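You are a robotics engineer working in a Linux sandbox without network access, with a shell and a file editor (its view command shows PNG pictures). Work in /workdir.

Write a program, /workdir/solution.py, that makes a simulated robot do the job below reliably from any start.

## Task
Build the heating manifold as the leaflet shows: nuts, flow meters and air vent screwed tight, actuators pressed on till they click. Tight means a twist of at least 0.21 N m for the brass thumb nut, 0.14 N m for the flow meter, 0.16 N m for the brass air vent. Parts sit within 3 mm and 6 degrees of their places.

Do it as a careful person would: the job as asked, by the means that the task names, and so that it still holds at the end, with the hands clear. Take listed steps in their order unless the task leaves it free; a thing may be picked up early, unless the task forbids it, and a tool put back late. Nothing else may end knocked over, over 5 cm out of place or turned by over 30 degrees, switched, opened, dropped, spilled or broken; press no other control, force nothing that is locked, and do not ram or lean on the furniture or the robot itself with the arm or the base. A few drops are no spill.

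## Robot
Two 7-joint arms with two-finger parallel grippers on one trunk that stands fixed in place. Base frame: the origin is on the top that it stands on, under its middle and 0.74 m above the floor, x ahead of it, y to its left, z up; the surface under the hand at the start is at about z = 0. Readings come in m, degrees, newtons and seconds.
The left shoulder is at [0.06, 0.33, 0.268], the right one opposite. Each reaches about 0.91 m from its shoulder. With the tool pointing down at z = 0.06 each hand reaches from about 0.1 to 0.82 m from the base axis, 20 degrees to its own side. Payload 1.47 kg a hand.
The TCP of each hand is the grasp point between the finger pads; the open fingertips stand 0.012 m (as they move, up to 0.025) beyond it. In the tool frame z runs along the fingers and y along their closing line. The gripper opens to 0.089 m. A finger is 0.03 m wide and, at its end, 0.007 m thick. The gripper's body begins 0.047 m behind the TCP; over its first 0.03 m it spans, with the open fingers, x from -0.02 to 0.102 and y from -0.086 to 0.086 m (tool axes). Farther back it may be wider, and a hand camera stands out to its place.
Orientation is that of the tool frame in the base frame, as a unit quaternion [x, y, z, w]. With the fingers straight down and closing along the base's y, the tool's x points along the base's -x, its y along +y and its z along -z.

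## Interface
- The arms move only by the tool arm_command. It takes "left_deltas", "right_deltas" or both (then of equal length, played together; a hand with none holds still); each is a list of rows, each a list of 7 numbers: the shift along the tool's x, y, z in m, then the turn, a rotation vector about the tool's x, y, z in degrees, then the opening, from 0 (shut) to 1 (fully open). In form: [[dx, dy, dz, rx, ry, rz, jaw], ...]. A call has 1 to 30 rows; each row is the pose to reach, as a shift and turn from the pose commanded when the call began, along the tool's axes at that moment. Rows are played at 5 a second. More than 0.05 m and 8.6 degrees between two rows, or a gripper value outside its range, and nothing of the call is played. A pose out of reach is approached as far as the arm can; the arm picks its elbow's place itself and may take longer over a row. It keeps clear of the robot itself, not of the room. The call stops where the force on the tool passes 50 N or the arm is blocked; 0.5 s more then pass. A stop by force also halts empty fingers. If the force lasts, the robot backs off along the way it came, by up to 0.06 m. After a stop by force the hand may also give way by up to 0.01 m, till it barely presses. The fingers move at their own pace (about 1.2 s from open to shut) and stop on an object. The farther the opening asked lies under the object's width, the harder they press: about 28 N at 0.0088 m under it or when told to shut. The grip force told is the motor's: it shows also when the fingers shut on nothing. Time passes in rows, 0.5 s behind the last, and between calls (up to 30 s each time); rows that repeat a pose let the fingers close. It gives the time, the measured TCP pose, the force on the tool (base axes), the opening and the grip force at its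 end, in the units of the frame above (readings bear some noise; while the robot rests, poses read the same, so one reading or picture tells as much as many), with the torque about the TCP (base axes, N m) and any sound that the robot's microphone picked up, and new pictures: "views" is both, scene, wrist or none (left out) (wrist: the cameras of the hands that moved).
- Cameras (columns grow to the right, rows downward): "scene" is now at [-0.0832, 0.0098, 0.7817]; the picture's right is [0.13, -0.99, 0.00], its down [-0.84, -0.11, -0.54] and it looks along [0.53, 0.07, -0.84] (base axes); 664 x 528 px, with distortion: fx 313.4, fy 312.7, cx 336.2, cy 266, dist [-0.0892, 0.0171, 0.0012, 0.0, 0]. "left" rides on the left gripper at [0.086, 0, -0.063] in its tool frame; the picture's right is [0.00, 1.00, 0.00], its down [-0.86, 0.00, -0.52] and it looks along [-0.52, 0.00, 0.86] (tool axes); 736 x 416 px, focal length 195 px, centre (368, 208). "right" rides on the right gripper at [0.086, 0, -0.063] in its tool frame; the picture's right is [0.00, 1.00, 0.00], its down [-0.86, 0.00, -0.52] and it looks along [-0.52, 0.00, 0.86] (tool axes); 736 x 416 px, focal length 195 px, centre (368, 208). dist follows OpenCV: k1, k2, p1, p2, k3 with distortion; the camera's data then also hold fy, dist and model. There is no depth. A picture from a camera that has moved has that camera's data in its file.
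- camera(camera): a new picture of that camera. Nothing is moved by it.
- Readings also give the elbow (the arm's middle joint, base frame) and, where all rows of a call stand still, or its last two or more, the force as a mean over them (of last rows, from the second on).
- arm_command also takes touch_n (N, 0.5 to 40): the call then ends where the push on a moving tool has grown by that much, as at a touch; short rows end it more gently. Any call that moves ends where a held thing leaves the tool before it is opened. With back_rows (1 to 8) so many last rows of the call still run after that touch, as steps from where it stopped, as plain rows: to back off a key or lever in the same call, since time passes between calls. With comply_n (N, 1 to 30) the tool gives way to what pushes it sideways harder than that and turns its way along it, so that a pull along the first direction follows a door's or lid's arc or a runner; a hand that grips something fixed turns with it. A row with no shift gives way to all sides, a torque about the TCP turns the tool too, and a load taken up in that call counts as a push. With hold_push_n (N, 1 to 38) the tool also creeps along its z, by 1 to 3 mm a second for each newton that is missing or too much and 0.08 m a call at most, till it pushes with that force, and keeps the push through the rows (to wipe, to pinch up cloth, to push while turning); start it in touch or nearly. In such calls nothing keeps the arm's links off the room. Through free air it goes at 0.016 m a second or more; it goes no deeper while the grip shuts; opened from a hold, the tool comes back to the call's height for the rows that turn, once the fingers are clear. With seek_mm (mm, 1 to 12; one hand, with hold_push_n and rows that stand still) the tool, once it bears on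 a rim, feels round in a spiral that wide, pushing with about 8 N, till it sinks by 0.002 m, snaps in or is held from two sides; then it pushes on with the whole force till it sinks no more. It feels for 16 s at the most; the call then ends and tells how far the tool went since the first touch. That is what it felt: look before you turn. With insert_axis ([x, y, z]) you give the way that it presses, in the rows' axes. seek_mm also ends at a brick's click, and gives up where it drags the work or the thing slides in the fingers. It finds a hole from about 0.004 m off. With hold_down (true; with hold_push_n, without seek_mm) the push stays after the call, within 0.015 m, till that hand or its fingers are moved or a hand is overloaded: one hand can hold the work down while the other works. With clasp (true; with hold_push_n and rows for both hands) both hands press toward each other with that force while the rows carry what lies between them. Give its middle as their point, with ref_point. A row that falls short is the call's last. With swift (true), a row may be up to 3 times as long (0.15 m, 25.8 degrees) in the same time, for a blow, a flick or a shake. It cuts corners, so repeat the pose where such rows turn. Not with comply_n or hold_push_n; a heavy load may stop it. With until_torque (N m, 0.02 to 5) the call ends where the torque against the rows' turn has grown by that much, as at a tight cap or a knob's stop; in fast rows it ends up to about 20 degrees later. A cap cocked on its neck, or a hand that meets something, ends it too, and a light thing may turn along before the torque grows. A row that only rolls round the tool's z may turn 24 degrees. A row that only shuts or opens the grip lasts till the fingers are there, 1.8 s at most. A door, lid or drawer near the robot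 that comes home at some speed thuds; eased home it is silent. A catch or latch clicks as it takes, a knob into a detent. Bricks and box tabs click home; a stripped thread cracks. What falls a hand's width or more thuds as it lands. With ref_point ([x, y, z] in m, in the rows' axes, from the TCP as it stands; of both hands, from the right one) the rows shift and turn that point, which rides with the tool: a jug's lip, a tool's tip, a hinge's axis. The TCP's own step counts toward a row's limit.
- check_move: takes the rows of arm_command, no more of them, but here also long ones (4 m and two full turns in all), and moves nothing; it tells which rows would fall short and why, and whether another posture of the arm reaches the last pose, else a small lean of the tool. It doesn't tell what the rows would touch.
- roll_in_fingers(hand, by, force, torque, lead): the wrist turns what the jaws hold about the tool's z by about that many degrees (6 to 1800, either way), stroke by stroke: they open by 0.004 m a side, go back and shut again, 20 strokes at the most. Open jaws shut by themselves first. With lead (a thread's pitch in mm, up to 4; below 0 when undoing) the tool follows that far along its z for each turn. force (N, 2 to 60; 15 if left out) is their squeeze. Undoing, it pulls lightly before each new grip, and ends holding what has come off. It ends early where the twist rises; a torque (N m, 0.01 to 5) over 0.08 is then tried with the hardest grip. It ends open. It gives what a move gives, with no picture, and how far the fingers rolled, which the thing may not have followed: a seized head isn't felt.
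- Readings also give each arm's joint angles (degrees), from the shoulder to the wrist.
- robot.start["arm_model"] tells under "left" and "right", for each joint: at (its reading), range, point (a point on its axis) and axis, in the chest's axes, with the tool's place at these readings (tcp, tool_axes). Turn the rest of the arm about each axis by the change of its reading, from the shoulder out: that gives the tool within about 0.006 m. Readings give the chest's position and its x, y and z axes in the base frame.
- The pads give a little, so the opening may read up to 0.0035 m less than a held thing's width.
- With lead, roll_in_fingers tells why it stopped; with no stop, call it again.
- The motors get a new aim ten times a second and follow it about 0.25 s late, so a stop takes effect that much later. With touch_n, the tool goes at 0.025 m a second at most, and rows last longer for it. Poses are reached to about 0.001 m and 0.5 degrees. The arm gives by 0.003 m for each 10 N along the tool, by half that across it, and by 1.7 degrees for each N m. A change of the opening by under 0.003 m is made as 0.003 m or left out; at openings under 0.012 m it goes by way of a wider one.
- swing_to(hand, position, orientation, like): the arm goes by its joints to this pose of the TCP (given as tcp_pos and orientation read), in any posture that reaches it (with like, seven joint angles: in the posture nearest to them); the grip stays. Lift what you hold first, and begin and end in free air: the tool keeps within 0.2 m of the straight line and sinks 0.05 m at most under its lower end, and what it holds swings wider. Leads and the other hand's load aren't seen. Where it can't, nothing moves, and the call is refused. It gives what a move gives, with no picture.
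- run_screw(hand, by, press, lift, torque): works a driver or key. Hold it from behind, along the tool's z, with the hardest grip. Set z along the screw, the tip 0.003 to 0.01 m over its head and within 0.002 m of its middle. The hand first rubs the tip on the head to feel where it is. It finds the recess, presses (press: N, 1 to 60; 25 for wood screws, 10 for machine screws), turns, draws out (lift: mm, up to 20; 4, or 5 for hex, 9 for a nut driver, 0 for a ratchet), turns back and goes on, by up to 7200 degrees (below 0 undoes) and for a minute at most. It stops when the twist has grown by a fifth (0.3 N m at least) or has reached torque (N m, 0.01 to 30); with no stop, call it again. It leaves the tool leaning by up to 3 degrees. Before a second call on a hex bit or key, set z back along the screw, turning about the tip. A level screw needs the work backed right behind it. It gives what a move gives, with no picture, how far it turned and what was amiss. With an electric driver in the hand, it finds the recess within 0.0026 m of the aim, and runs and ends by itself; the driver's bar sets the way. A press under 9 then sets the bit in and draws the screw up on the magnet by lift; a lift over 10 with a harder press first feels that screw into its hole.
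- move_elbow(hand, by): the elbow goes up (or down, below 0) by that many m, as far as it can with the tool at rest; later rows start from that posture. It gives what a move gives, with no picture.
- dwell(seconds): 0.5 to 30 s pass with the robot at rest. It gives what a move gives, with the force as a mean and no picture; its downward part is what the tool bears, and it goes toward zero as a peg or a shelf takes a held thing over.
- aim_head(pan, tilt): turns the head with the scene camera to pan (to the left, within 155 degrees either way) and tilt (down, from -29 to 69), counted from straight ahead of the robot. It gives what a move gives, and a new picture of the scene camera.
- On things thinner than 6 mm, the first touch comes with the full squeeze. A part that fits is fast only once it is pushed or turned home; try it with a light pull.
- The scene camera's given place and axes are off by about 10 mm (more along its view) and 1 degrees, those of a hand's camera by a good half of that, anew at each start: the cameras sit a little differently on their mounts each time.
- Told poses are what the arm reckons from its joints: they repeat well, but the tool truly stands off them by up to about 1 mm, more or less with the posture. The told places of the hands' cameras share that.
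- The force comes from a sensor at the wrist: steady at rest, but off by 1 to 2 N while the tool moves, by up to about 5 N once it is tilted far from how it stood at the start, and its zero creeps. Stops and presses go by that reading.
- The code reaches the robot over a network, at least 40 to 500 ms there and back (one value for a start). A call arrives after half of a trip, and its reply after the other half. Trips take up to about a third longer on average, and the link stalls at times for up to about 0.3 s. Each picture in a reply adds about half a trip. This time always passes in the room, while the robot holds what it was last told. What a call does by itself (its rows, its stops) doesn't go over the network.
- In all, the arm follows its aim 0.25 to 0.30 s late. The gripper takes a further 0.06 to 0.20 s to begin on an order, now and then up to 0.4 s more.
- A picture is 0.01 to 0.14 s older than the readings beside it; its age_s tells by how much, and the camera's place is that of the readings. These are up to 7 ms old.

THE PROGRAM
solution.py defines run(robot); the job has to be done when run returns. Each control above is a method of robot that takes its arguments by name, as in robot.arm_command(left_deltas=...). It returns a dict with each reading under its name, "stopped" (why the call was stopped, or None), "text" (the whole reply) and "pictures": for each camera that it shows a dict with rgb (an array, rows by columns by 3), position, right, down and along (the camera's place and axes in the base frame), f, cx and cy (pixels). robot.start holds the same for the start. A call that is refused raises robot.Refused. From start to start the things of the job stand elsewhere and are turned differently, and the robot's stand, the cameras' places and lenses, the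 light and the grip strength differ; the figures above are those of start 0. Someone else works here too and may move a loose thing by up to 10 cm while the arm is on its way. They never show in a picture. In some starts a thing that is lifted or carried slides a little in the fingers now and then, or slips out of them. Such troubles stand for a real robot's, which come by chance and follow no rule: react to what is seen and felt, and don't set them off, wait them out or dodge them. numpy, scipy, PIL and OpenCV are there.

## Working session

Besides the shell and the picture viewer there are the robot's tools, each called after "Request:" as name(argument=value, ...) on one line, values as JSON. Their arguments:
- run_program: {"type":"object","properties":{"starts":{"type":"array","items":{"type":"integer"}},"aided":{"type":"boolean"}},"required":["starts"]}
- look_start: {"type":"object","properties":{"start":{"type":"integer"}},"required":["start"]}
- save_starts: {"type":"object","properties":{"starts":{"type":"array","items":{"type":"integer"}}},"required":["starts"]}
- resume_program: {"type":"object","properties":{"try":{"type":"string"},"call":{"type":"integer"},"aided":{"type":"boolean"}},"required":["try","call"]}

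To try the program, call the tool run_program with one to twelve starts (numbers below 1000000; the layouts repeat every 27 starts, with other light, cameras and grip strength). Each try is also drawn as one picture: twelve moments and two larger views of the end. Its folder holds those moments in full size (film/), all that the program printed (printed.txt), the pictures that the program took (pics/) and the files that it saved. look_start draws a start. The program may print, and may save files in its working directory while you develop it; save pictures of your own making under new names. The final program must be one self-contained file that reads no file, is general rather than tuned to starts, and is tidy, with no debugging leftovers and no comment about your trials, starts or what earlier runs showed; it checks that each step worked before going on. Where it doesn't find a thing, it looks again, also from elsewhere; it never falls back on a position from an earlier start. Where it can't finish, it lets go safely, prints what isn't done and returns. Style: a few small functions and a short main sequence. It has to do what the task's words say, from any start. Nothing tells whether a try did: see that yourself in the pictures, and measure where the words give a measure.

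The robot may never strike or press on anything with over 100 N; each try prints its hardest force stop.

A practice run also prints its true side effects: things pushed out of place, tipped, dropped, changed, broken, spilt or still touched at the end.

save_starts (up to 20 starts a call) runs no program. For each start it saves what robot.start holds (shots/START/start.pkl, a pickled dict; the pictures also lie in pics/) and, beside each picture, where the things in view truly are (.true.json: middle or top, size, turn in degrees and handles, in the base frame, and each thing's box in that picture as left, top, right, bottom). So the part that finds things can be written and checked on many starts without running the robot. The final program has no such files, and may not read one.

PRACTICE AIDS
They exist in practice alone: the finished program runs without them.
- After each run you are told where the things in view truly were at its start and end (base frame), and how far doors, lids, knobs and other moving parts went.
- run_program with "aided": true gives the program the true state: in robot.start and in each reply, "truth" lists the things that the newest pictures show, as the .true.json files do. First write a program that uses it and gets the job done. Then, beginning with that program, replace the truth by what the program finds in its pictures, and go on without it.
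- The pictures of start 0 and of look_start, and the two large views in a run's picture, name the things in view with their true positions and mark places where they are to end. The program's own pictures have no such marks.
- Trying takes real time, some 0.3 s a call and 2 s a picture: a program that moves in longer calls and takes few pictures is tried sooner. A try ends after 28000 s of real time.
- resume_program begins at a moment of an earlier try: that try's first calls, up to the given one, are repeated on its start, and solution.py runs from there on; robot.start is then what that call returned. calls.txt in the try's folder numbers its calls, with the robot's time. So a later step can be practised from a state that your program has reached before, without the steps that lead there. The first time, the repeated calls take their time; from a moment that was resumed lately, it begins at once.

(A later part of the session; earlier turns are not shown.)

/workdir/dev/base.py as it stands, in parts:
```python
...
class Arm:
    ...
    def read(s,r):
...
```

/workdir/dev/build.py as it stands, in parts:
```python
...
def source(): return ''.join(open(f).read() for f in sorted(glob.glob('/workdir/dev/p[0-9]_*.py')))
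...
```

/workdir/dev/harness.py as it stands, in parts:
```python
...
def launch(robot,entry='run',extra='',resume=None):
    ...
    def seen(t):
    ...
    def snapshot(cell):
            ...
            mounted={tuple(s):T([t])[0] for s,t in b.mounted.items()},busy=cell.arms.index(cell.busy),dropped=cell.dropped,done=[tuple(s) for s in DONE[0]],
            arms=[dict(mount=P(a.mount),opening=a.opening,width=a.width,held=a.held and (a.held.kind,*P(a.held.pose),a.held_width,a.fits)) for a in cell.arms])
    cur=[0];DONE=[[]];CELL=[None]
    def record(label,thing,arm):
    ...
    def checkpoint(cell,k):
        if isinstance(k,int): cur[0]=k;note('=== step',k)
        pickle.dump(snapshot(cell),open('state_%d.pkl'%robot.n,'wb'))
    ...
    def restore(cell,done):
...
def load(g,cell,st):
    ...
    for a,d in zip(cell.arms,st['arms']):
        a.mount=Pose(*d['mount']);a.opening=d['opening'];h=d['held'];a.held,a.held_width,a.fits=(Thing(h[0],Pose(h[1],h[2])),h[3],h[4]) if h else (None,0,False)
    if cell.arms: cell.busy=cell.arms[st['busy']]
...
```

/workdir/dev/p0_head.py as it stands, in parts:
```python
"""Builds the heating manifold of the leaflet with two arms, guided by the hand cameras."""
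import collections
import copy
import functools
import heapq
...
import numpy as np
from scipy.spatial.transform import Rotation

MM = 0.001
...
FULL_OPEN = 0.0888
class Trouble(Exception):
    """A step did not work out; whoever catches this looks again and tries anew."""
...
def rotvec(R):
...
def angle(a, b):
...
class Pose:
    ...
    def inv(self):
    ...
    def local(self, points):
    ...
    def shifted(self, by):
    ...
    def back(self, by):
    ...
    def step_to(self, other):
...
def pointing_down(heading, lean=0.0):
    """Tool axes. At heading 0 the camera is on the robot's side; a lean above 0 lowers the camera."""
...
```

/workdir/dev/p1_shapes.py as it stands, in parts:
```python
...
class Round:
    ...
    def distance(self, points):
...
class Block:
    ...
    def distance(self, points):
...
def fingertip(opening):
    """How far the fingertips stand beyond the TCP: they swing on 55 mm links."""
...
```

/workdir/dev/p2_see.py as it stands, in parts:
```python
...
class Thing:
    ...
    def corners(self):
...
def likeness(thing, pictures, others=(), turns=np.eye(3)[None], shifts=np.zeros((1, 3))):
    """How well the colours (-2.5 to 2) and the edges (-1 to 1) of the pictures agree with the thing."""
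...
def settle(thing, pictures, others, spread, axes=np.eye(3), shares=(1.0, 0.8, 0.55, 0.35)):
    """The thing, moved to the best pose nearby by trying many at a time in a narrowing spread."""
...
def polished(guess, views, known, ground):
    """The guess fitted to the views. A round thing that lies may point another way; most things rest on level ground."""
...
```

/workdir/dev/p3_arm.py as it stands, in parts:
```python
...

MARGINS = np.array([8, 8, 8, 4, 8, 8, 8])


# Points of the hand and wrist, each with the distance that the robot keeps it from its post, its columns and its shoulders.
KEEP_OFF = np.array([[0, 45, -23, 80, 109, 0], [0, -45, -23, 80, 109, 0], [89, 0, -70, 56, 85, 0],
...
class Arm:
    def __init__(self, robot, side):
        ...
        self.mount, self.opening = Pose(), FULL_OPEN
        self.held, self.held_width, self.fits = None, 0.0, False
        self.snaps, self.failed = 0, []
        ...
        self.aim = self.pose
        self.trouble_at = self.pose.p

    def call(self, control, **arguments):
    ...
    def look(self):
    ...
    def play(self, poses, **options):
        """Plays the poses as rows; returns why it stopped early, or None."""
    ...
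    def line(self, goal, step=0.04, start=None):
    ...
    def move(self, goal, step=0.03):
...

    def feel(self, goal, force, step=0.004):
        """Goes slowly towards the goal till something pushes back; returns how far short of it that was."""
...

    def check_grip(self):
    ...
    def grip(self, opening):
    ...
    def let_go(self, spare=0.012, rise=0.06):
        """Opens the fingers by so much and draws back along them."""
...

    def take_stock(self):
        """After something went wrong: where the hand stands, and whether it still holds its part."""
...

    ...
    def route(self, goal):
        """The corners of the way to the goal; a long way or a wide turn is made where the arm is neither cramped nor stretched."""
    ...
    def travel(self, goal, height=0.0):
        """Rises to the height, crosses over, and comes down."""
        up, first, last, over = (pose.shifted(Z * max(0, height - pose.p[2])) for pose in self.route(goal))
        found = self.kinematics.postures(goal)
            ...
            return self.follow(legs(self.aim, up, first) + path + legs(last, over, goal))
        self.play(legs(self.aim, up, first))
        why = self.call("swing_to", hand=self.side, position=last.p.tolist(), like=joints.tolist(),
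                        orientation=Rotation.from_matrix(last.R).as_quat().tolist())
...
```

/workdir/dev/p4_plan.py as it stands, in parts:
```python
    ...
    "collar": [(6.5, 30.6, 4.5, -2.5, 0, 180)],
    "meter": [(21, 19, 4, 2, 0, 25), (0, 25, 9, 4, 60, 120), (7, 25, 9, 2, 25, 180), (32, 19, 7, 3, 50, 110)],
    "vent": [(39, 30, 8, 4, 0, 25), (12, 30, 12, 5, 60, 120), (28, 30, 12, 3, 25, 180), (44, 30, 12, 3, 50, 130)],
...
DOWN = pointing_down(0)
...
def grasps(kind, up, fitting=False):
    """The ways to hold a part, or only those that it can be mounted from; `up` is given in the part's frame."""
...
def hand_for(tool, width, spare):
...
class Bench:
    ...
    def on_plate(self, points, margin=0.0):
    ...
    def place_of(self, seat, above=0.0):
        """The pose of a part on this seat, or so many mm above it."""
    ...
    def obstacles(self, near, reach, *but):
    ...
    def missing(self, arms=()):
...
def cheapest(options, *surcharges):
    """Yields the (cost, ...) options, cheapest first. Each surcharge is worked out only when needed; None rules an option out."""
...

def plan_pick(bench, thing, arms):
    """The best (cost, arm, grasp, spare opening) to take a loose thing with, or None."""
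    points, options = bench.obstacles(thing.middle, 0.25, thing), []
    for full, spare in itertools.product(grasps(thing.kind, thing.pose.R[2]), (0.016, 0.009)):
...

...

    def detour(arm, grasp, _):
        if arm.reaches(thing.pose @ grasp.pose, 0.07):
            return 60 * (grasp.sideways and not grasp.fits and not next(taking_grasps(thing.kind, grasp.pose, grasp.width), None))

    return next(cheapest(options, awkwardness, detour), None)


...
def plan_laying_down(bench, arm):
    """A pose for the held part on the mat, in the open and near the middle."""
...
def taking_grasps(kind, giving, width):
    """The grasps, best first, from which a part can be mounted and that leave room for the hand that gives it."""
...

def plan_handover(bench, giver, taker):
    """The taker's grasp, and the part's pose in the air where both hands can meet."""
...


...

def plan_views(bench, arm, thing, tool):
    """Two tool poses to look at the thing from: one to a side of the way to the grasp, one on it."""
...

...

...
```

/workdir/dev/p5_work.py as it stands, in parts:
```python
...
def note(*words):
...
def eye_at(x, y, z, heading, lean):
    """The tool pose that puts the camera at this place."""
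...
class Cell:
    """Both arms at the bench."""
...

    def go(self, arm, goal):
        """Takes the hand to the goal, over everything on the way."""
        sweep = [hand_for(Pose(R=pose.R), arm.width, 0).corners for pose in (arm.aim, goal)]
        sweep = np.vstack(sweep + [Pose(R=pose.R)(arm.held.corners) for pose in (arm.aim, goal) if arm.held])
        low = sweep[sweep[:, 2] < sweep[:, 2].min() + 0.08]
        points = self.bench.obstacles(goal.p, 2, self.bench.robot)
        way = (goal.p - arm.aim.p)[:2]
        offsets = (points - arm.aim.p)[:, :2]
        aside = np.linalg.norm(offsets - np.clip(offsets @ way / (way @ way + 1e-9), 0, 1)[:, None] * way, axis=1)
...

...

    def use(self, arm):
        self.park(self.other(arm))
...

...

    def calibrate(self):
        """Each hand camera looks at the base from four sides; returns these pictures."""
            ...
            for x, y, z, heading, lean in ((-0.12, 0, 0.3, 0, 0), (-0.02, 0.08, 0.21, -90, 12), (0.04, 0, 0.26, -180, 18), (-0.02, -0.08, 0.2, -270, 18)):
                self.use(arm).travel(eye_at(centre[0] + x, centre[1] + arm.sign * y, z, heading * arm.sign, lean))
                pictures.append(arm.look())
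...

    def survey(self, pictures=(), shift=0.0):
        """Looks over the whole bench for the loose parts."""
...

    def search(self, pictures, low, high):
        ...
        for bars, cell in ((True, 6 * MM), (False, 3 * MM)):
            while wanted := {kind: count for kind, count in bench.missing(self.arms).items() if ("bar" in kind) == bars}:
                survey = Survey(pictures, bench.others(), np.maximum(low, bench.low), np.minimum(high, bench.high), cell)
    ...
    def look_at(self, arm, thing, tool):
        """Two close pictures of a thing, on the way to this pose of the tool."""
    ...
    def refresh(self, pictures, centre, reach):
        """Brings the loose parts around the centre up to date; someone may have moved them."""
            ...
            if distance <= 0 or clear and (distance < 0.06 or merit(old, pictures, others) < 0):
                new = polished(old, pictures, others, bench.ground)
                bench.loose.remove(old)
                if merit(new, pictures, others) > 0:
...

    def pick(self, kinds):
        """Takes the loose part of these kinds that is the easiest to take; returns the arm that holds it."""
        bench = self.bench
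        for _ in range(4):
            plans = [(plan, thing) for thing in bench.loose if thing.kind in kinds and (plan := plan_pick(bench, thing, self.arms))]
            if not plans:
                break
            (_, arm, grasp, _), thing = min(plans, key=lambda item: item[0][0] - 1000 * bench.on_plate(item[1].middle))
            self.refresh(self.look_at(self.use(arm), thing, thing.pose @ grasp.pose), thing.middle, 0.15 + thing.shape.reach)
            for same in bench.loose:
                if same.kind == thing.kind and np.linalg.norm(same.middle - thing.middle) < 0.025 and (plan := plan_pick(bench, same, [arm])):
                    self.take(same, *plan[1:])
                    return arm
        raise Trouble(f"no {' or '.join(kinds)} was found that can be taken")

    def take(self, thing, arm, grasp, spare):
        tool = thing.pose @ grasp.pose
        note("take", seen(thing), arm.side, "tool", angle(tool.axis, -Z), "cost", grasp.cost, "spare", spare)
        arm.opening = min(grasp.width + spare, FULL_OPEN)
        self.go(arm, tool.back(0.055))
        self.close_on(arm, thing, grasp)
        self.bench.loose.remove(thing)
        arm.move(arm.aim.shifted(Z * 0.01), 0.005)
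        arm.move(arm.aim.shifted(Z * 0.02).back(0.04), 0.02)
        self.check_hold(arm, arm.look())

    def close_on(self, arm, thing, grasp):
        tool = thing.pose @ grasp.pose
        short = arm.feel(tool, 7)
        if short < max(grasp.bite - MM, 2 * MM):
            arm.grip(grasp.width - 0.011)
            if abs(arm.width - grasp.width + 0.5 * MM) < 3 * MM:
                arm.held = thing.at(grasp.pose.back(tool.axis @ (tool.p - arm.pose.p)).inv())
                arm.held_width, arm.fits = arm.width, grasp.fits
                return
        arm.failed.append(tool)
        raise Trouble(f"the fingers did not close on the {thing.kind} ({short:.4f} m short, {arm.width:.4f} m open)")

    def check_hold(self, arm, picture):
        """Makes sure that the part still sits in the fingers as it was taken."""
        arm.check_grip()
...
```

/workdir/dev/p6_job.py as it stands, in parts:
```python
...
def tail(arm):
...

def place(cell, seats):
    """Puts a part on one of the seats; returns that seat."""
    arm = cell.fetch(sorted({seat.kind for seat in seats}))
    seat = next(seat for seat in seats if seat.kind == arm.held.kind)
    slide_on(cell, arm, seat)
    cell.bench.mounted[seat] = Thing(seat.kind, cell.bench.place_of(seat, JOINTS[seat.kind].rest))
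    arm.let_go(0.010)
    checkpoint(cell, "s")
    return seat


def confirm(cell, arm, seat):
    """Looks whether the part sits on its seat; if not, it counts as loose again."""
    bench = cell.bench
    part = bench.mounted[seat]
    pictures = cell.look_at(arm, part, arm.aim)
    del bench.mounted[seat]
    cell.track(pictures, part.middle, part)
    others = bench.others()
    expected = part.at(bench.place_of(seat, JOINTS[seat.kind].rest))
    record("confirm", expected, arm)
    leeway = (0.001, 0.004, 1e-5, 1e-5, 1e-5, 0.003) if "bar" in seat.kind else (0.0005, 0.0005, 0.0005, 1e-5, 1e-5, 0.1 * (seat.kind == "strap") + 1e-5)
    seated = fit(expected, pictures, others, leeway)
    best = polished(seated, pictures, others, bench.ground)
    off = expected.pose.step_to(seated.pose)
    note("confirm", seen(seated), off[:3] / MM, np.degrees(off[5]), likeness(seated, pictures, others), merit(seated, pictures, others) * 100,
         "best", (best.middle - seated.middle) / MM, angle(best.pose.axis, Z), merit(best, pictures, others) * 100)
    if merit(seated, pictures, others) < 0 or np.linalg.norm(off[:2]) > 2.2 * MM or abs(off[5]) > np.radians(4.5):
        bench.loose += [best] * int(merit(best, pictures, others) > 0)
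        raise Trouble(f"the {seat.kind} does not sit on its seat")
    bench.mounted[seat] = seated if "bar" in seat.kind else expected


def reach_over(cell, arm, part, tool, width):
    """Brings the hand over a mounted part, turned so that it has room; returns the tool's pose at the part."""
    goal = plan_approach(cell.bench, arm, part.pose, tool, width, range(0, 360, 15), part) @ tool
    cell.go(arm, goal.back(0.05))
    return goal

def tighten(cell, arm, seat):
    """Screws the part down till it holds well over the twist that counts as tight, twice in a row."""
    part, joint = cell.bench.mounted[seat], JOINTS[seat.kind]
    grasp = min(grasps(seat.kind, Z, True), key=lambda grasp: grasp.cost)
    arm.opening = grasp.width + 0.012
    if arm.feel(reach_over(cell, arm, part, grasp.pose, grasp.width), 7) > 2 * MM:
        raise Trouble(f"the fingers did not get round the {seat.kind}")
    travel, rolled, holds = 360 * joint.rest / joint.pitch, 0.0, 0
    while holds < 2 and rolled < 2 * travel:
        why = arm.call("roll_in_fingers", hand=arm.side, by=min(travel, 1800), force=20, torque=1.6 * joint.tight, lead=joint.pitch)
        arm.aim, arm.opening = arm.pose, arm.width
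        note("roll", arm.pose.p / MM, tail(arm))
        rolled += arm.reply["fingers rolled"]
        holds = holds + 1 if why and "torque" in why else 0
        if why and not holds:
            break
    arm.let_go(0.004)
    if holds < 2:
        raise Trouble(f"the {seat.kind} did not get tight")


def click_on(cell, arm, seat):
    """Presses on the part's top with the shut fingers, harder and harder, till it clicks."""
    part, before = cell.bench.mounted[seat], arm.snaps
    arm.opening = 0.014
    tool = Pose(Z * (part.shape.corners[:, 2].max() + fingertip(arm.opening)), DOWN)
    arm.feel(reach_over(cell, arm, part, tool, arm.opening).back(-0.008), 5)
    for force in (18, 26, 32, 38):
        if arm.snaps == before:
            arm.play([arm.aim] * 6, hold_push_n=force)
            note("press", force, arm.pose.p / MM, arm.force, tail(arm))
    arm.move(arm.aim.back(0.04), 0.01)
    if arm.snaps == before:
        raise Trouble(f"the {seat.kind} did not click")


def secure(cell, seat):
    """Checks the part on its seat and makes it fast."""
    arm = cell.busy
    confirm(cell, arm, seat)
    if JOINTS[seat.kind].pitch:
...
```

View /workdir/tmp/a.png

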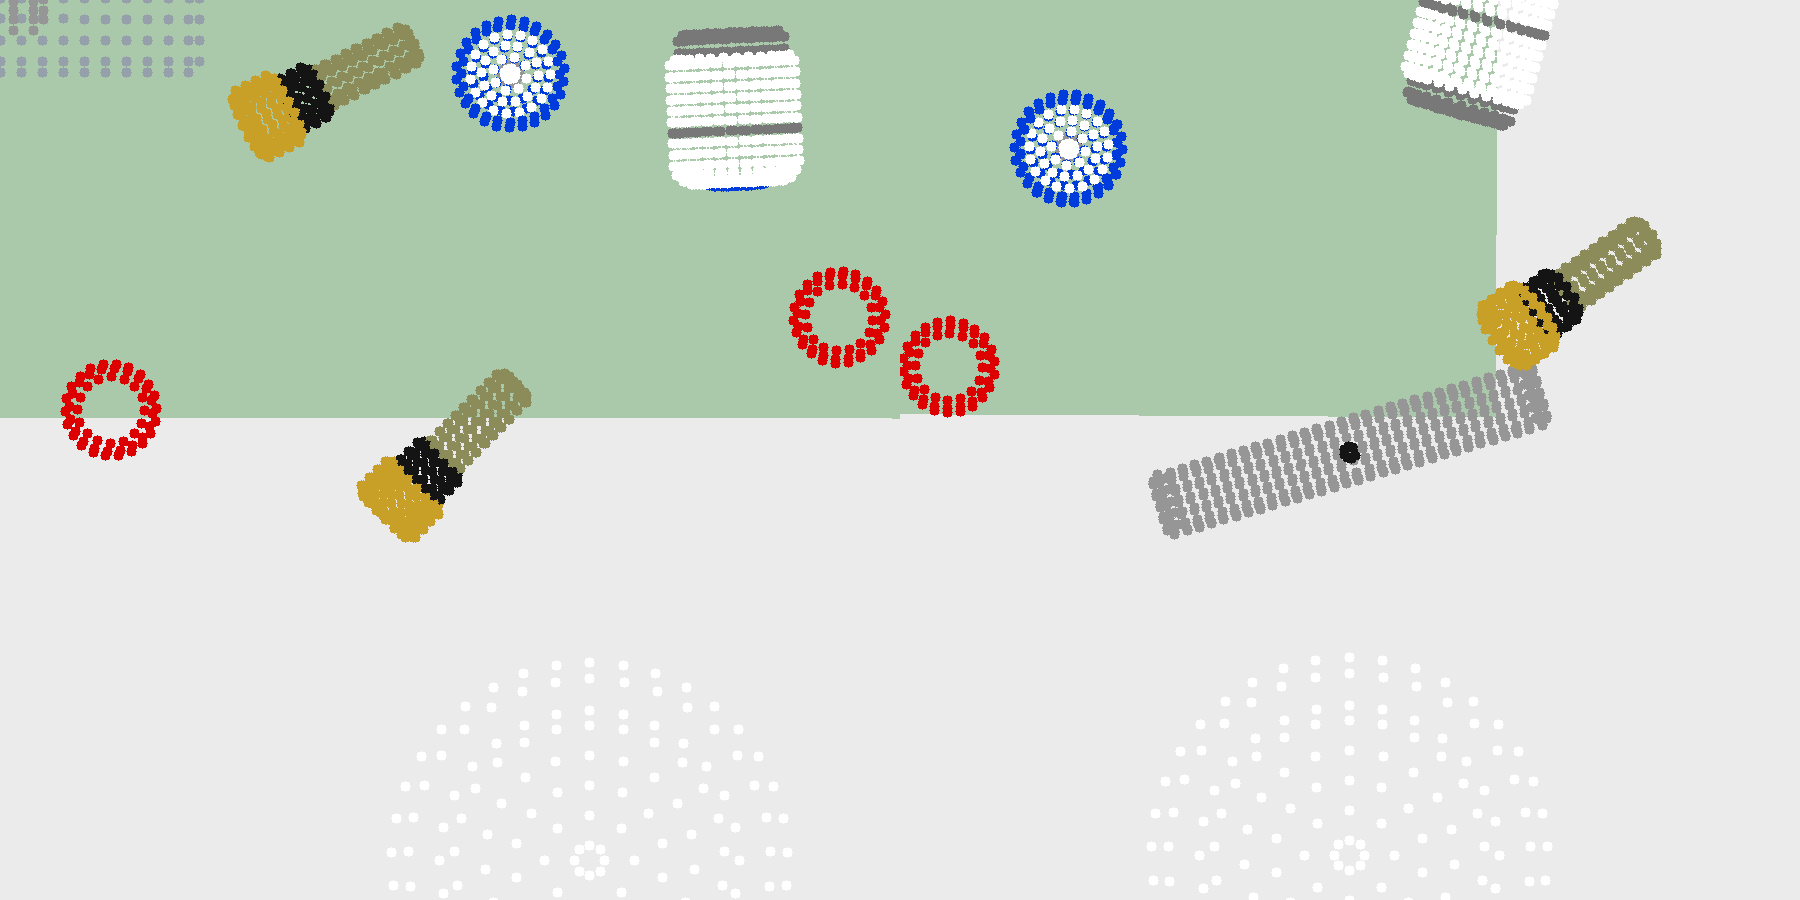

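```bash
cd /workdir; grep -h -E "roll|poke|pass|forces|confirm" runs/018_start1/notes.txt runs/018_start2/notes.txt | cut -c1-260; cat runs/018_start2/printed.txt | head -20
```

```text
[68 166s] poke [0.0,0.0] -1.22 [1.04,-0.39] [0.1,0.1,-4.4]
[74 172s] confirm red bar(452,-1,60|0){0.9,-1.0,0.5|0} [0.33,0.11,0.0] 0.00143 [1.6,0.44] 34.9 best [0.62,0.02,0.58] 2.07 36.8
[88 196s] poke [0.0,0.0] -0.00106 [0.02,-0.47] [0.1,0.4,-4.7]
[94 202s] confirm blue bar(364,-1,60|0){-0.6,0.8,0.5|0} [1.32,0.38,0.0] -0.00495 [1.8,0.5] 43.4 best [-0.06,-0.21,-0.05] 0.614 43
[111 236s] poke [0.0,0.0] -0.904 [0.07,-0.21] [-0.2,-0.1,0.0]
[117 242s] confirm strap(408,88,80|0){-0.4,-0.1,0.1|0} [0.42,-1.05,-0.13] -0.0449 [0.92,0.49] 11.2 best [0.3,-2.6,-57.4] 0.000178 26
[132 275s] poke [0.0,0.0] -0.609 [0.88,-0.94] [0.6,0.2,0.1]
[138 281s] confirm strap(408,-88,80|0){0.1,-0.9,0.1|0} [0.35,-0.82,-0.07] 0.173 [1.03,0.55] 13.8 best [0.9,-0.2,2.0] 1.67 15.3
[153 311s] poke [0.0,0.0] 5.76 [-0.13,0.16] [-0.1,0.4,0.5]
[159 317s] confirm nut(408,88,100|0){-0.0,0.1,0.1|0} [0.19,0.17,-0.07] 4.32e-13 [0.32,0.57] 1.9 best [0.62,-0.18,0.72] 1.79 1.74
[162 386s] roll [408.6,88.8,120.2]  | fingers rolled: 1010.0 | strokes: 7
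[163 448s] roll [407.9,88.0,117.6]  | fingers rolled: 900.0 | strokes: 6
[164 484s] roll [407.5,87.8,116.9]  | fingers rolled: 283.0 | strokes: 4 | stopped: the twist at the wrist rose to the torque asked for
[165 527s] roll [407.9,88.1,115.3]  | fingers rolled: 117.0 | strokes: 6 | stopped: the twist at the wrist rose to the torque asked for
[185 565s] poke [0.0,0.0] 15 [0.33,0.76] [0.5,1.7,-1.3]
[187 568s] poke [1.5,0.0] 16.9 [0.73,-1.24] [0.4,1.2,0.7]
[189 572s] poke [-1.5,0.0] 5.14 [0.23,1.06] [1.8,0.8,0.1]
[195 578s] confirm nut(407,-89,100|0){1.3,0.9,0.0|0} [0.27,0.16,-0.04] -5.03e-13 [0.27,0.52] 0.448 best [-0.3,1.5,-0.25] 9.44 2.49
[198 646s] roll [408.1,-88.7,121.1]  | fingers rolled: 920.0 | strokes: 6
[199 708s] roll [408.1,-88.5,119.5]  | fingers rolled: 930.0 | strokes: 6
[200 744s] roll [408.2,-87.6,119.1]  | fingers rolled: 309.0 | strokes: 4 | stopped: the twist at the wrist rose to the torque asked for
[201 776s] roll [407.6,-87.8,118.6]  | fingers rolled: 59.0 | strokes: 4 | stopped: the twist at the wrist rose to the torque asked for
[220 818s] pass meter(270,13,121|48){-0.3,1.7,0.3|5} -> meter(271,14,120|52){-0.5,1.1,0.8|1} [1.18,0.29]
[223 824s] forces [0.0,0.9,0.2]
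[233 841s] poke [0.5,5.0] 8.74 [1.1,4.7] [0.6,0.3,0.3]
[235 844s] poke [0.0,0.0] 3.34 [1.52,-1.08] [0.5,0.4,0.7]
[241 852s] confirm meter(452,49,117|0){0.9,-0.6,-0.1|0} [0.77,-0.03,0.07] 5.93e-14 [0.32,0.44] 2.88 best [-3.3,-0.1,1.2] 12.6 3.07
[244 917s] roll [452.7,47.8,124.7]  | fingers rolled: 910.0 | strokes: 6
[245 941s] roll [453.0,48.2,123.7]  | fingers rolled: 139.0 | strokes: 3 | stopped: the twist at the wrist rose to the torque asked for
[246 953s] roll [453.0,48.3,123.5]  | fingers rolled: 1.0 | strokes: 2 | stopped: the twist at the wrist rose to the torque asked for
[266 1000s] pass meter(270,13,122|48){-0.4,0.3,3.3|0} -> meter(271,12,124|49){-0.7,0.8,1.0|-1} [1.29,0.31]
[269 1006s] forces [0.4,0.6,-0.2]
[281 1024s] poke [0.3,5.0] 9.03 [0.7,4.5] [0.2,0.6,0.3]
[283 1027s] poke [0.0,0.0] 3.83 [1.16,-0.26] [3.0,-0.4,-0.8]
[289 1035s] confirm meter(452,-2,117|0){0.8,-0.3,-0.0|0} [0.04,0.02,0.02] -2.41e-13 [0.39,0.44] 3.46 best [-0.54,-0.02,-0.15] 3.62 3.31
[292 1101s] roll [452.2,-1.5,124.2]  | fingers rolled: 920.0 | strokes: 6
[293 1124s] roll [452.5,-1.5,122.7]  | fingers rolled: 134.0 | strokes: 3 | stopped: the twist at the wrist rose to the torque asked for
[294 1136s] roll [452.6,-1.4,122.6]  | fingers rolled: 1.0 | strokes: 2 | stopped: the twist at the wrist rose to the torque asked for
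[64 161s] poke [0.0,0.0] 1.13 [0.57,0.01] [-0.4,-0.4,-5.5]
[70 166s] confirm red bar(453,-50,61|0){0.5,-1.2,0.5|0} [-1.07,-0.01,0.0] 0.0105 [1.7,0.51] 41.5 best [0.07,0.11,1.64] 0.651 43.8
[84 191s] poke [0.0,0.0] -1.65 [0.34,-0.6] [0.4,0.3,-4.8]
[90 197s] confirm blue bar(362,-51,61|0){1.4,0.1,0.5|0} [0.77,-0.51,0.0] -0.0354 [1.49,0.42] 31.8 best [0.8,-1.57,1.02] 0.544 38.9
[104 220s] poke [0.0,0.0] 1.11 [0.71,-0.45] [-1.3,0.2,0.5]
[110 227s] confirm strap(407,37,80|0){1.7,-0.1,-0.1|0} [0.19,-0.2,0.07] -0.527 [0.96,0.57] 13.8 best [-0.53,-0.23,1.39] 3.82 13.7
[126 260s] poke [0.0,0.0] -1.52 [0.44,0.06] [-0.1,0.0,0.1]
[132 266s] confirm strap(407,-138,80|0){-0.1,-0.9,-0.1|0} [-0.27,0.84,0.07] 0.315 [0.98,0.58] 14.3 best [-0.21,0.21,0.32] 0.555 15.3
[146 287s] poke [0.0,0.0] 15.3 [0.35,0.99] [0.0,0.2,-0.4]
[148 290s] poke [1.5,0.0] 7.17 [-0.25,0.49] [-3.1,0.4,1.7]
[154 296s] confirm nut(408,38,100|0){-0.3,0.0,0.0|0} [-0.14,0.27,-0.02] 1.26e-13 [0.3,0.57] 1.42 best [-0.2,1.1,-78.0] 0.000248 3.56
[157 364s] roll [407.8,37.6,120.6] ] | fingers rolled: 1010.0 | strokes: 7
[158 426s] roll [407.9,37.7,117.7] ] | fingers rolled: 900.0 | strokes: 6
[159 461s] roll [407.8,38.1,116.8] ] | fingers rolled: 259.0 | strokes: 4 | stopped: the twist at the wrist rose to the torque asked for
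[160 473s] roll [408.0,38.2,116.6] ] | fingers rolled: 1.0 | strokes: 2 | stopped: the twist at the wrist rose to the torque asked for
[176 495s] poke [0.0,0.0] 5.75 [0.2,-0.3] [0.2,0.1,0.7]
[182 501s] confirm nut(407,-138,100|0){0.6,0.0,0.0|0} [-0.17,-0.06,-0.01] -2.39e-14 [0.2,0.5] -1.28 best [-0.38,0.19,-0.21] 10.2 1.61
Stopped: no nut was found that can be taken.
Not done: nut, meter, meter, meter, collar, collar, collar, vent, actuator, actuator, actuator, red thermometer, blue thermometer
```

```bash
cd /workdir; export OMP_NUM_THREADS=1 OPENBLAS_NUM_THREADS=1; python3 - <<'E'
def sub(p,pairs):
    s=open(p).read()
    for a,b in pairs:
        assert s.count(a)==1,(p,a,s.count(a))
        s=s.replace(a,b)
    open(p,'w').write(s)
def between(p,a,b,new):
    s=open(p).read();i=s.index(a);j=s.index(b,i) if b else len(s)
    open(p,'w').write(s[:i]+new+s[j:])
open('tmp/edit.py','w').write('''def sub(p,pairs):
    s=open(p).read()
    for a,b in pairs:
        assert s.count(a)==1,(p,a,s.count(a))
        s=s.replace(a,b)
    open(p,'w').write(s)
def between(p,a,b,new):
    s=open(p).read();i=s.index(a);j=s.index(b,i) if b else len(s)
    open(p,'w').write(s[:i]+new+s[j:])
''')
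sub('dev/p0_head.py',[("from scipy.spatial.transform import Rotation","from scipy.spatial import cKDTree\nfrom scipy.spatial.transform import Rotation"),
 ("import collections\n","import collections\nimport contextlib\n")])
sub('dev/p3_arm.py',[("self.held, self.held_width, self.fits = None, 0.0, False","self.held, self.grasp, self.held_width = None, None, 0.0"),
 ("        self.trouble_at = self.pose.p\n",""),
 ("MARGINS = np.array([8, 8, 8, 4, 8, 8, 8])\n\n\n","MARGINS = np.array([8, 8, 8, 4, 8, 8, 8])\n\n"),
 ("""    def take_stock(self):""","""    def parked(self):
        return np.linalg.norm(self.aim.p - self.home.p) < 0.02

    def take_stock(self):"""),
 ("""        up, first, last, over = (pose.shifted""","""        up, first, last, over = (pose.shifted"""),
 ("""        self.play(legs(self.aim, up, first))
        why""","""        first, last = (pose.shifted(Z * max(0, height + 0.06 - pose.p[2])) for pose in (first, last))
        self.play(legs(self.aim, up, first))
        why""")])
sub('dev/p4_plan.py',[("(32, 19, 7, 3, 50, 110)]","(32, 19, 7, 3, 50, 110),\n              (49, 14, 6, 2, 50, 130)]"),
 ("def plan_pick(bench, thing, arms):","def plan_pick(bench, thing, arms, *but):"),
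 ("bench.obstacles(thing.middle, 0.25, thing), []","bench.obstacles(thing.middle, 0.25, thing, *but), []"),
 ("""            return 60 * (grasp.sideways and not grasp.fits and not next(taking_grasps(thing.kind, grasp.pose, grasp.width), None))

    return next(cheapest(options, awkwardness, detour), None)
""","""            return 60 * (grasp.sideways and not grasp.fits and not passable(thing.kind, grasp))

    return next(cheapest(options, awkwardness, detour), None)


def plan_next(bench, wanted, arms):
    \"\"\"Which loose thing to take, and its plan: the easiest of the wanted ones, or a neighbour that hems one of them in.\"\"\"
    options = [(plan[0] - 1000 * bench.on_plate(thing.middle), thing, plan) for thing in wanted if (plan := plan_pick(bench, thing, arms))]
    if all(cost > 240 for cost, _, _ in options):
        for thing, other in itertools.product(wanted, bench.loose):
            if other not in wanted and thing.distance(other.corners).min() < 0.03:
                if (freed := plan_pick(bench, thing, arms, other)) and (plan := plan_pick(bench, other, arms)):
                    options.append((freed[0] + 0.3 * plan[0] + 70, other, plan))
    return min(options, key=lambda option: option[0], default=(0, None, None))[1:]
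"""),
 ("def plan_handover(bench","""def passable(kind, grasp):
    return grasp.sideways and next(taking_grasps(kind, grasp.pose, grasp.width), None) is not None


def plan_handover(bench"""),
 ("def plan_views(","""def clear_height(bench, arm, goal):
    \"\"\"How high the TCP has to pass for the hand and its load to stay over everything on the way to the goal.\"\"\"
    if np.linalg.norm((goal.p - arm.aim.p)[:2]) < 0.02 and np.linalg.norm(rotvec(arm.aim.R.T @ goal.R)) < 0.3:
        return 0.0
    hand = hand_for(Pose(), min(arm.width, arm.opening), abs(arm.width - arm.opening))
    sweep = np.vstack([body.corners @ pose.R.T for body in (hand, arm.held) if body for pose in (arm.aim, goal)])
    low, stops = sweep[sweep[:, 2] < sweep[:, 2].min() + 0.08], arm.route(goal)
    way = cKDTree([pose.p[:2] for a, b in zip(stops, stops[1:]) for pose in [a] + arm.line(b, start=a)])
    points = bench.obstacles(goal.p, 2, bench.robot)
    beneath = way.query(points[:, :2])[0] < np.linalg.norm(low[:, :2], axis=1).max() + 0.02
    return points[beneath, 2].max(initial=PLATE_TOP) + 0.025 - low[:, 2].min()


def plan_views(""")])
p='dev/p5_work.py'
between(p,"    def go(self, arm, goal):","    def use(self",'''    def go(self, arm, goal):
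        arm.travel(goal, clear_height(self.bench, arm, goal) if self.bench else 0.3)

    def park(self, arm):
        if not arm.parked():
            self.go(arm, arm.home)

''')
sub(p,[('def calibrate(self):','def calibrate(self, shift):'),
 ("eye_at(centre[0] + x, centre[1] + arm.sign * y, z, heading * arm.sign, lean)","eye_at(centre[0] + x + shift, centre[1] + arm.sign * y + shift, z, heading * arm.sign, lean)"),
 ("def survey(self, pictures=(), shift=0.0):","def survey(self, shift, pictures=()):"),
 ('if ("bar" in kind) == bars}','if (kind in BARS) == bars}'),
 ("""                new = polished(old, pictures, others, bench.ground)
""","""                new = polished(old, pictures, others, bench.ground)
""")])
between(p,"    def pick(self, kinds):",None,'''    def pick(self, kinds):
        """Takes the easiest loose part of these kinds, or a thing that is in its way; returns the arm that holds it."""
        bench = self.bench
        for turn in range(4):
            wanted = [thing for thing in bench.loose if thing.kind in kinds]
            if not wanted:
                break
            thing, plan = plan_next(bench, wanted, self.arms)
            if plan:
                arm, tool = plan[1], thing.pose @ plan[2].pose
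            else:
                thing, arm = wanted[turn % len(wanted)], self.arms[turn // 2]
                tool = Pose(thing.middle, pointing_down(-90 * arm.sign))
            pictures = self.look_at(self.use(arm), thing, tool)
            record("look", thing, arm)
            self.refresh(pictures, thing.middle, 0.15 + thing.shape.reach)
            for same in bench.loose:
                if same.kind == thing.kind and np.linalg.norm(same.middle - thing.middle) < 0.025:
                    if (now := plan_pick(bench, same, [arm])) and (turn or not plan or now[0] < plan[0] + 60):
                        self.take(same, *now)
                        return arm
        raise Trouble(f"no {' or '.join(kinds)} was found that can be taken")

    def take(self, thing, cost, arm, grasp, spare):
        tool = thing.pose @ grasp.pose
        note("take", seen(thing), arm.side, "tilt", round(angle(tool.axis, -Z)), "cost", round(cost), "fits", int(grasp.fits), "spare", spare / MM)
        arm.opening = min(grasp.width + spare, FULL_OPEN)
        self.go(arm, tool.back(0.055))
        self.close_on(arm, thing, grasp)
        self.bench.loose.remove(thing)
        arm.move(arm.aim.shifted(Z * 0.01), 0.005)
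        arm.move(arm.aim.shifted(Z * 0.02).back(0.04), 0.02)
        self.check_hold(arm, arm.look())

    def close_on(self, arm, thing, grasp):
        tool = thing.pose @ grasp.pose
        short = arm.feel(tool, 7)
        if short < grasp.leeway + 2 * MM:
            arm.grip(grasp.width - 0.011)
            if abs(arm.width - grasp.width + 0.5 * MM) < 3 * MM:
                miss = tool.local(arm.pose.p) * [1, 0, 1]
                arm.held, arm.grasp, arm.held_width = thing.at((grasp.pose @ Pose(miss)).inv()), grasp, arm.width
                return
        arm.failed.append(tool)
        note("short", short / MM, "width", arm.width / MM, grasp.width / MM)
        raise Trouble(f"the fingers did not close on the {thing.kind}")

    def check_hold(self, arm, picture):
        """Makes sure that the part still sits in the fingers as it was taken."""
        arm.check_grip()
        thing = arm.held.at(picture.tool @ arm.held.pose)
        note("hold", seen(thing), likeness(thing, [picture]), arm.width / MM)
        record("hold", thing, arm)

    def hand_over(self, giver):
        """Passes the part to the other hand, so that it is held in a way from which it can be mounted."""
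        taker = self.other(giver)
        grasp, pose = plan_handover(self.bench, giver, taker)
        self.go(giver, pose @ giver.held.pose.inv())
        taker.opening = min(grasp.width + 0.016, FULL_OPEN)
        taker.travel((pose @ grasp.pose).back(0.07), taker.aim.p[2])
        taker.move((pose @ grasp.pose).back(0.04))
        pictures, hands = [giver.look(), taker.look()], [hand_for(arm.pose, arm.width, 0) for arm in self.arms]
        giver.take_stock()
        if not giver.held:
            raise Trouble("the part slipped out")
        expected = giver.held.at(giver.pose @ giver.held.pose)
        record("pass", expected, giver)
        swing = min(0.06, 0.002 / expected.shape.reach)
        thing = settle(expected, pictures, hands, (0.002, 0.0005, 0.002, 0.005, swing, 0.005), giver.pose.R)
        thing = fit(thing, pictures, hands, (0.002, 0.001, 0.002, 0.005, swing, 0.005), (3, 2, 2), giver.pose.R)
        note("pass", seen(expected), "->", seen(thing), likeness(thing, pictures, hands))
        taker.move((thing.pose @ grasp.pose).back(0.04))
        self.close_on(taker, thing, grasp)
        giver.let_go(0.016, 0.08)
        self.use(taker)
        self.check_hold(taker, taker.look())
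        return taker

    def fetch(self, kinds):
        """Gets a part of these kinds into a hand, ready to be mounted; returns that arm."""
        for _ in range(5):
            arm = next((arm for arm in self.arms if arm.held), None) or self.pick(kinds)
            checkpoint(self, "p")
            if arm.held.kind in kinds and arm.grasp.fits:
                return arm
            if arm.held.kind in kinds and passable(arm.held.kind, arm.grasp):
                return self.hand_over(arm)
            self.lay_down(arm)
        raise Trouble(f"no good hold was had on a {' or '.join(kinds)}")

    def lay_down(self, arm):
        thing = plan_laying_down(self.bench, self.use(arm))
        tool = thing.pose @ arm.held.pose.inv()
        self.go(arm, tool.shifted(Z * 0.025))
        arm.feel(tool.shifted(Z * -0.008), 4)
        self.bench.loose.append(thing)
        arm.let_go()
        note("laid down", seen(thing))

    def empty_hands(self):
        """Brings the hands into the clear, and lays down what they hold."""
        for arm in self.arms:
            arm.take_stock()
        for arm in sorted(self.arms, key=lambda arm: bool(arm.held)):
            if arm.held and not self.other(arm).held:
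                arm.rise(0.055)
                self.lay_down(arm)
            elif not arm.parked():
                arm.held = None
                arm.grip(arm.width + 0.012)
                arm.play(arm.line(arm.aim.back(0.04), 0.02))

    def recover(self):
        """After a mishap: empties the hands, and looks where it happened for what has gone astray."""
        spot = Thing("nut", Pose([*self.busy.pose.p[:2], 0.02]))
        self.empty_hands()
        if self.bench.missing(self.arms):
            self.dropped, arm = True, self.use(self.busy)
            self.refresh(self.look_at(arm, spot, Pose(spot.middle + Z * 0.15, arm.aim.R)), spot.middle, 0.2)
''')
sub('dev/p3_arm.py',[("    def feel(self","""    def rise(self, by):
        \"\"\"Goes straight up by so much, or as far as it can.\"\"\"
        self.play(self.line(self.aim.shifted(Z * by), 0.01))

    def feel(self""")])
p='dev/p6_job.py'
between(p,"def place(cell","def reach_over",'''def place(cell, seats):
    """Puts a part on one of the seats; returns that seat."""
    arm = cell.fetch(sorted({seat.kind for seat in seats}))
    checkpoint(cell, "h")
    seat = next(seat for seat in seats if seat.kind == arm.held.kind)
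    for each in cell.arms:
        each.snaps = 0
    slide_on(cell, arm, seat)
    cell.bench.mounted[seat] = Thing(seat.kind, cell.bench.place_of(seat, JOINTS[seat.kind].rest))
    arm.let_go(0.010)
    checkpoint(cell, "s")
    return seat


def inspect(cell, arm, seat):
    """Looks how many mm over its final place the part stands; if it is not on its seat, it counts as loose again."""
    bench, part = cell.bench, cell.bench.mounted[seat]
    pictures = cell.look_at(arm, part, arm.aim)
    del bench.mounted[seat]
    cell.track(pictures, part.middle, part)
    others = bench.others()
    record("confirm", part, arm)
    clearness = lambda thing: likeness(thing, pictures, others)[1][0]
    leeway = (0.001, 0.004, 1e-5, 1e-5, 1e-5, 0.003) if seat.kind in BARS else (0.0005, 0.0005, 1e-5, 1e-5, 1e-5, 0.1 * (seat.kind == "strap") + 1e-5)
    fits = {height: fit(part.at(bench.place_of(seat, height)), pictures, others, leeway) for height in np.arange(0, JOINTS[seat.kind].rest + 1)}
    height = max(fits, key=lambda height: clearness(fits[height]))
    off = bench.place_of(seat, height).step_to(fits[height].pose)
    note("inspect", seen(fits[height]), height, off[:2] / MM, np.degrees(off[5]), likeness(fits[height], pictures, others), np.array([clearness(t) for t in fits.values()]))
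    if clearness(fits[height]) < 0.2 or np.linalg.norm(off[:2]) > 2.2 * MM or abs(off[5]) > np.radians(4.5):
        cell.dropped = True
        bench.loose += [fits[height]] * int(clearness(fits[height]) >= 0.2)
        raise Trouble(f"the {seat.kind} does not sit on its seat")
    bench.mounted[seat] = fits[height] if seat.kind in BARS else part.at(bench.place_of(seat, height))
    return height


''')
between(p,"def tighten(cell",None,'''def tighten(cell, arm, seat):
    """Screws the part down till it holds well over the twist that counts as tight, twice in a row."""
    part, joint = cell.bench.mounted[seat], JOINTS[seat.kind]
    grasp = min(grasps(seat.kind, Z, True), key=lambda grasp: grasp.cost)
    arm.opening = grasp.width + 0.012
    if arm.feel(reach_over(cell, arm, part, grasp.pose, grasp.width), 7) > 2.5 * MM:
        raise Trouble(f"the fingers did not get round the {seat.kind}")
    travel, rolled, holds = 360 * joint.rest / joint.pitch, 0.0, 0
    while holds < 2 and rolled < 1.6 * travel:
        why = arm.call("roll_in_fingers", hand=arm.side, by=min(travel, 1800), force=20, torque=1.5 * joint.tight, lead=joint.pitch)
        arm.aim, arm.opening = arm.pose, arm.width
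        note("roll", arm.pose.p / MM, tail(arm))
        rolled += arm.reply["fingers rolled"]
        holds = holds + 1 if why and "torque" in why else 0
        if why and not holds:
            break
    arm.let_go(0.004)
    if holds < 2:
        raise Trouble(f"the {seat.kind} did not get tight")


def click_on(cell, arm, seat):
    """Presses on the part's top with the shut fingers, harder and harder, till it clicks."""
    part, clicked = cell.bench.mounted[seat], lambda: any(each.snaps for each in cell.arms)
    arm.opening = 0.014
    tool = Pose(Z * (part.shape.corners[:, 2].max() + fingertip(arm.opening)), DOWN)
    arm.feel(reach_over(cell, arm, part, tool, arm.opening).back(-0.008), 5)
    for force in (18, 26, 32, 38):
        if not clicked():
            arm.play([arm.aim] * 6, hold_push_n=force)
            note("press", force, arm.pose.p / MM, arm.force, tail(arm))
    if not clicked():
        arm.move(arm.aim.back(0.003))
        arm.feel(arm.aim.back(-0.022), 40, 0.001)
        note("ramp", arm.pose.p / MM, arm.force, tail(arm))
    arm.move(arm.aim.back(0.04), 0.01)
    if not clicked():
        raise Trouble(f"the {seat.kind} did not click")


def secure(cell, seat):
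    """Checks the part on its seat and makes it fast."""
    arm, joint = cell.busy, JOINTS[seat.kind]
    inspect(cell, arm, seat)
    if joint.rest:
        (tighten if joint.pitch else click_on)(cell, arm, seat)
        cell.bench.mounted[seat].pose = cell.bench.place_of(seat)
        if inspect(cell, arm, seat) > 3:
            note("SEEMS HIGH")


def fill(cell, seats, mishaps):
    """Mounts a part on one of the seats, and returns that seat."""
    if mishaps:
        cell.recover()
        known = {thing.kind for thing in cell.bench.loose} | {seat.kind for seat in seats if seat in cell.bench.mounted}
        if mishaps % 4 == 0 or not any(seat.kind in known for seat in seats):
            cell.survey(0.02 * (mishaps % 3 - 1))
    checkpoint(cell, -1)
    seat = next((seat for seat in seats if seat in cell.bench.mounted), None) or place(cell, seats)
    secure(cell, seat)
    return seat


def persist(action, tries=7):
    """Calls the action, with the number of mishaps so far, till it works."""
    for mishaps in range(tries):
        try:
            return action(mishaps)
        except Trouble as trouble:
            note("TROUBLE", trouble)
            if mishaps == tries - 1:
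                raise


def run(robot):
    cell, done = Cell(robot), []
    try:
        if not restore(cell, done):
            persist(lambda mishaps: cell.survey(0.0, cell.calibrate(0.015 * mishaps * (-1) ** mishaps)), 4)
        for step in LEAFLET:
            while seats := [seat for seat in step if seat not in done]:
                done.append(persist(functools.partial(fill, cell, seats)))
        print("The manifold is built.")
    except Trouble as trouble:
        print(f"Stopped: {trouble}.")
        print("Not done:", ", ".join(seat.kind for step in LEAFLET for seat in step if seat not in done))
        with contextlib.suppress(Trouble):
            persist(lambda _: cell.empty_hands(), 3)
    for arm in cell.arms:
        with contextlib.suppress(Trouble):
            persist(lambda _: cell.park(arm), 2)
''')
# harness: pictures in files of their own, grasp in the state
sub('dev/harness.py',[("a.held_width,a.fits))","a.held_width,dict(vars(a.grasp),pose=P(a.grasp.pose))))"),
 ("a.held,a.held_width,a.fits=(Thing(h[0],Pose(h[1],h[2])),h[3],h[4]) if h else (None,0,False)",
  "a.held,a.held_width,a.grasp=(Thing(h[0],Pose(h[1],h[2])),h[3],g['Grasp'].__new__(g['Grasp'])) if h else (None,0,None)\n        if h: vars(a.grasp).update(h[4],pose=Pose(*h[4]['pose']))"),
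 ("cur[0]=k;note('=== step',k)","note('=== step',len(DONE[0]))")])
open('dev/rec.py','w').write('''import pickle,time,os,numpy as np,cv2
class Rec:
    """development proxy: logs every call; pictures go to files of their own"""
    def __init__(s,robot):
        s._r=robot;s.start=robot.start;s.Refused=robot.Refused;s.n=0;s.time=0;s.truth=[];s.index=-1;s.f=open('calls.pkl','wb');s._dump(('start',{},robot.start));s.t0=time.time()
    def _dump(s,x):
        s.index+=1;name,kw,r=x;pics={}
        for cam,p in (r.get('pictures') or {}).items():
            f='img_%04d_%s.png'%(s.index,cam);cv2.imwrite(f,p['rgb'][...,::-1]);pics[cam]=dict(p,rgb=f)
        pickle.dump((name,kw,dict(r,pictures=pics)),s.f);s.f.flush()
    def __getattr__(s,name):
        fn=getattr(s._r,name)
        def call(**kw):
            try: r=fn(**kw)
            except s.Refused as e:
                s._dump((name,kw,{'refused':str(e)}));raise
            s.n+=1;s.last=r;s.truth=([t for t in r['truth']]+[t for t in s.truth if not any(u['name']==t['name'] and np.linalg.norm(np.subtract(u['centre'],t['centre']))<0.035 for u in r['truth'])])[:60] if name=='camera' and r.get('truth') else s.truth;s.time=r.get('time',s.time);s._dump((name,kw,r));return r
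        return call
def calls(path):
    f=open(path+'/calls.pkl','rb');out=[]
    while True:
        try: out.append(pickle.load(f))
        except EOFError: return out
def picture(path,reply):
    (cam,p),=reply['pictures'].items()
    return dict(p,side=cam,rgb=cv2.imread(path+'/'+p['rgb'])[...,::-1].copy() if isinstance(p['rgb'],str) else p['rgb'])
''')
E
python3 -c "
import sys;sys.path.insert(0,'dev');import build;exec(build.source())
import pickle;from rec import calls
cs=calls('runs/018_start0');print([ (k,v) for k,v in cs[60][2].items() if k not in('pictures','truth','text')]);print(cs[60][2]['text'])"
```

```text
[('stopped', None), ('time', 168.2), ('left_tcp_pos', [0.286, 0.3741, 0.0799]), ('left_orientation', [0.702, 0.713, 0.002, -0.001]), ('left_ft_force', [-0.2, -0.1, -5.3]), ('left_torque', [0.03, -0.04, 0.01]), ('left_grip_width', 0.032), ('left_grasp_force', 27.5), ('left_joint angles', [-0.8, -36.1, -13.7, 174.9, -12.5, 41.0, 88.4]), ('left_elbow', [-0.071, 0.341, 0.5349]), ('right_tcp_pos', [0.1596, -0.5496, 0.2998]), ('right_orientation', [1.0, 0.001, -0.001, 0.001]), ('right_ft_force', [0.2, -0.2, 0.0]), ('right_torque', [0.03, 0.04, 0.0]), ('right_grip_width', 0.0888), ('right_grasp_force', 0.1), ('right_joint angles', [-29.1, -53.9, -23.0, 142.8, -18.5, 88.9, -42.8]), ('right_elbow', [-0.132, -0.2469, 0.48]), ("left joints allow a turn about the tool's z of", [300.0, -120.0]), ('chest position', [-0.0002, 0.0, 0.2681]), ('chest axes', [[1.0, 0.0, -0.0001], [0.0, 1.0, -0.0001], [0.0001, 0.0001, 1.0]]), ('head pan, tilt', [7.3, 57.6])]
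time: 168.2
left_tcp_pos: [0.286, 0.3741, 0.0799]
left_orientation: [0.702, 0.713, 0.002, -0.001]
left_ft_force: [-0.2, -0.1, -5.3]
left_torque: [0.03, -0.04, 0.01]
left_grip_width: 0.032
left_grasp_force: 27.5
left_joint angles: [-0.8, -36.1, -13.7, 174.9, -12.5, 41.0, 88.4]
left_elbow: [-0.071, 0.341, 0.5349]
right_tcp_pos: [0.1596, -0.5496, 0.2998]
right_orientation: [1.0, 0.001, -0.001, 0.001]
right_ft_force: [0.2, -0.2, 0.0]
right_torque: [0.03, 0.04, 0.0]
right_grip_width: 0.0888
right_grasp_force: 0.1
right_joint angles: [-29.1, -53.9, -23.0, 142.8, -18.5, 88.9, -42.8]
right_elbow: [-0.132, -0.2469, 0.48]
left joints allow a turn about the tool's z of: [300.0, -120.0]
chest position: [-0.0002, 0.0, 0.2681]
chest axes: [[1.0, 0.0, -0.0001], [0.0, 1.0, -0.0001], [0.0001, 0.0001, 1.0]]
head pan, tilt: [7.3, 57.6]
```

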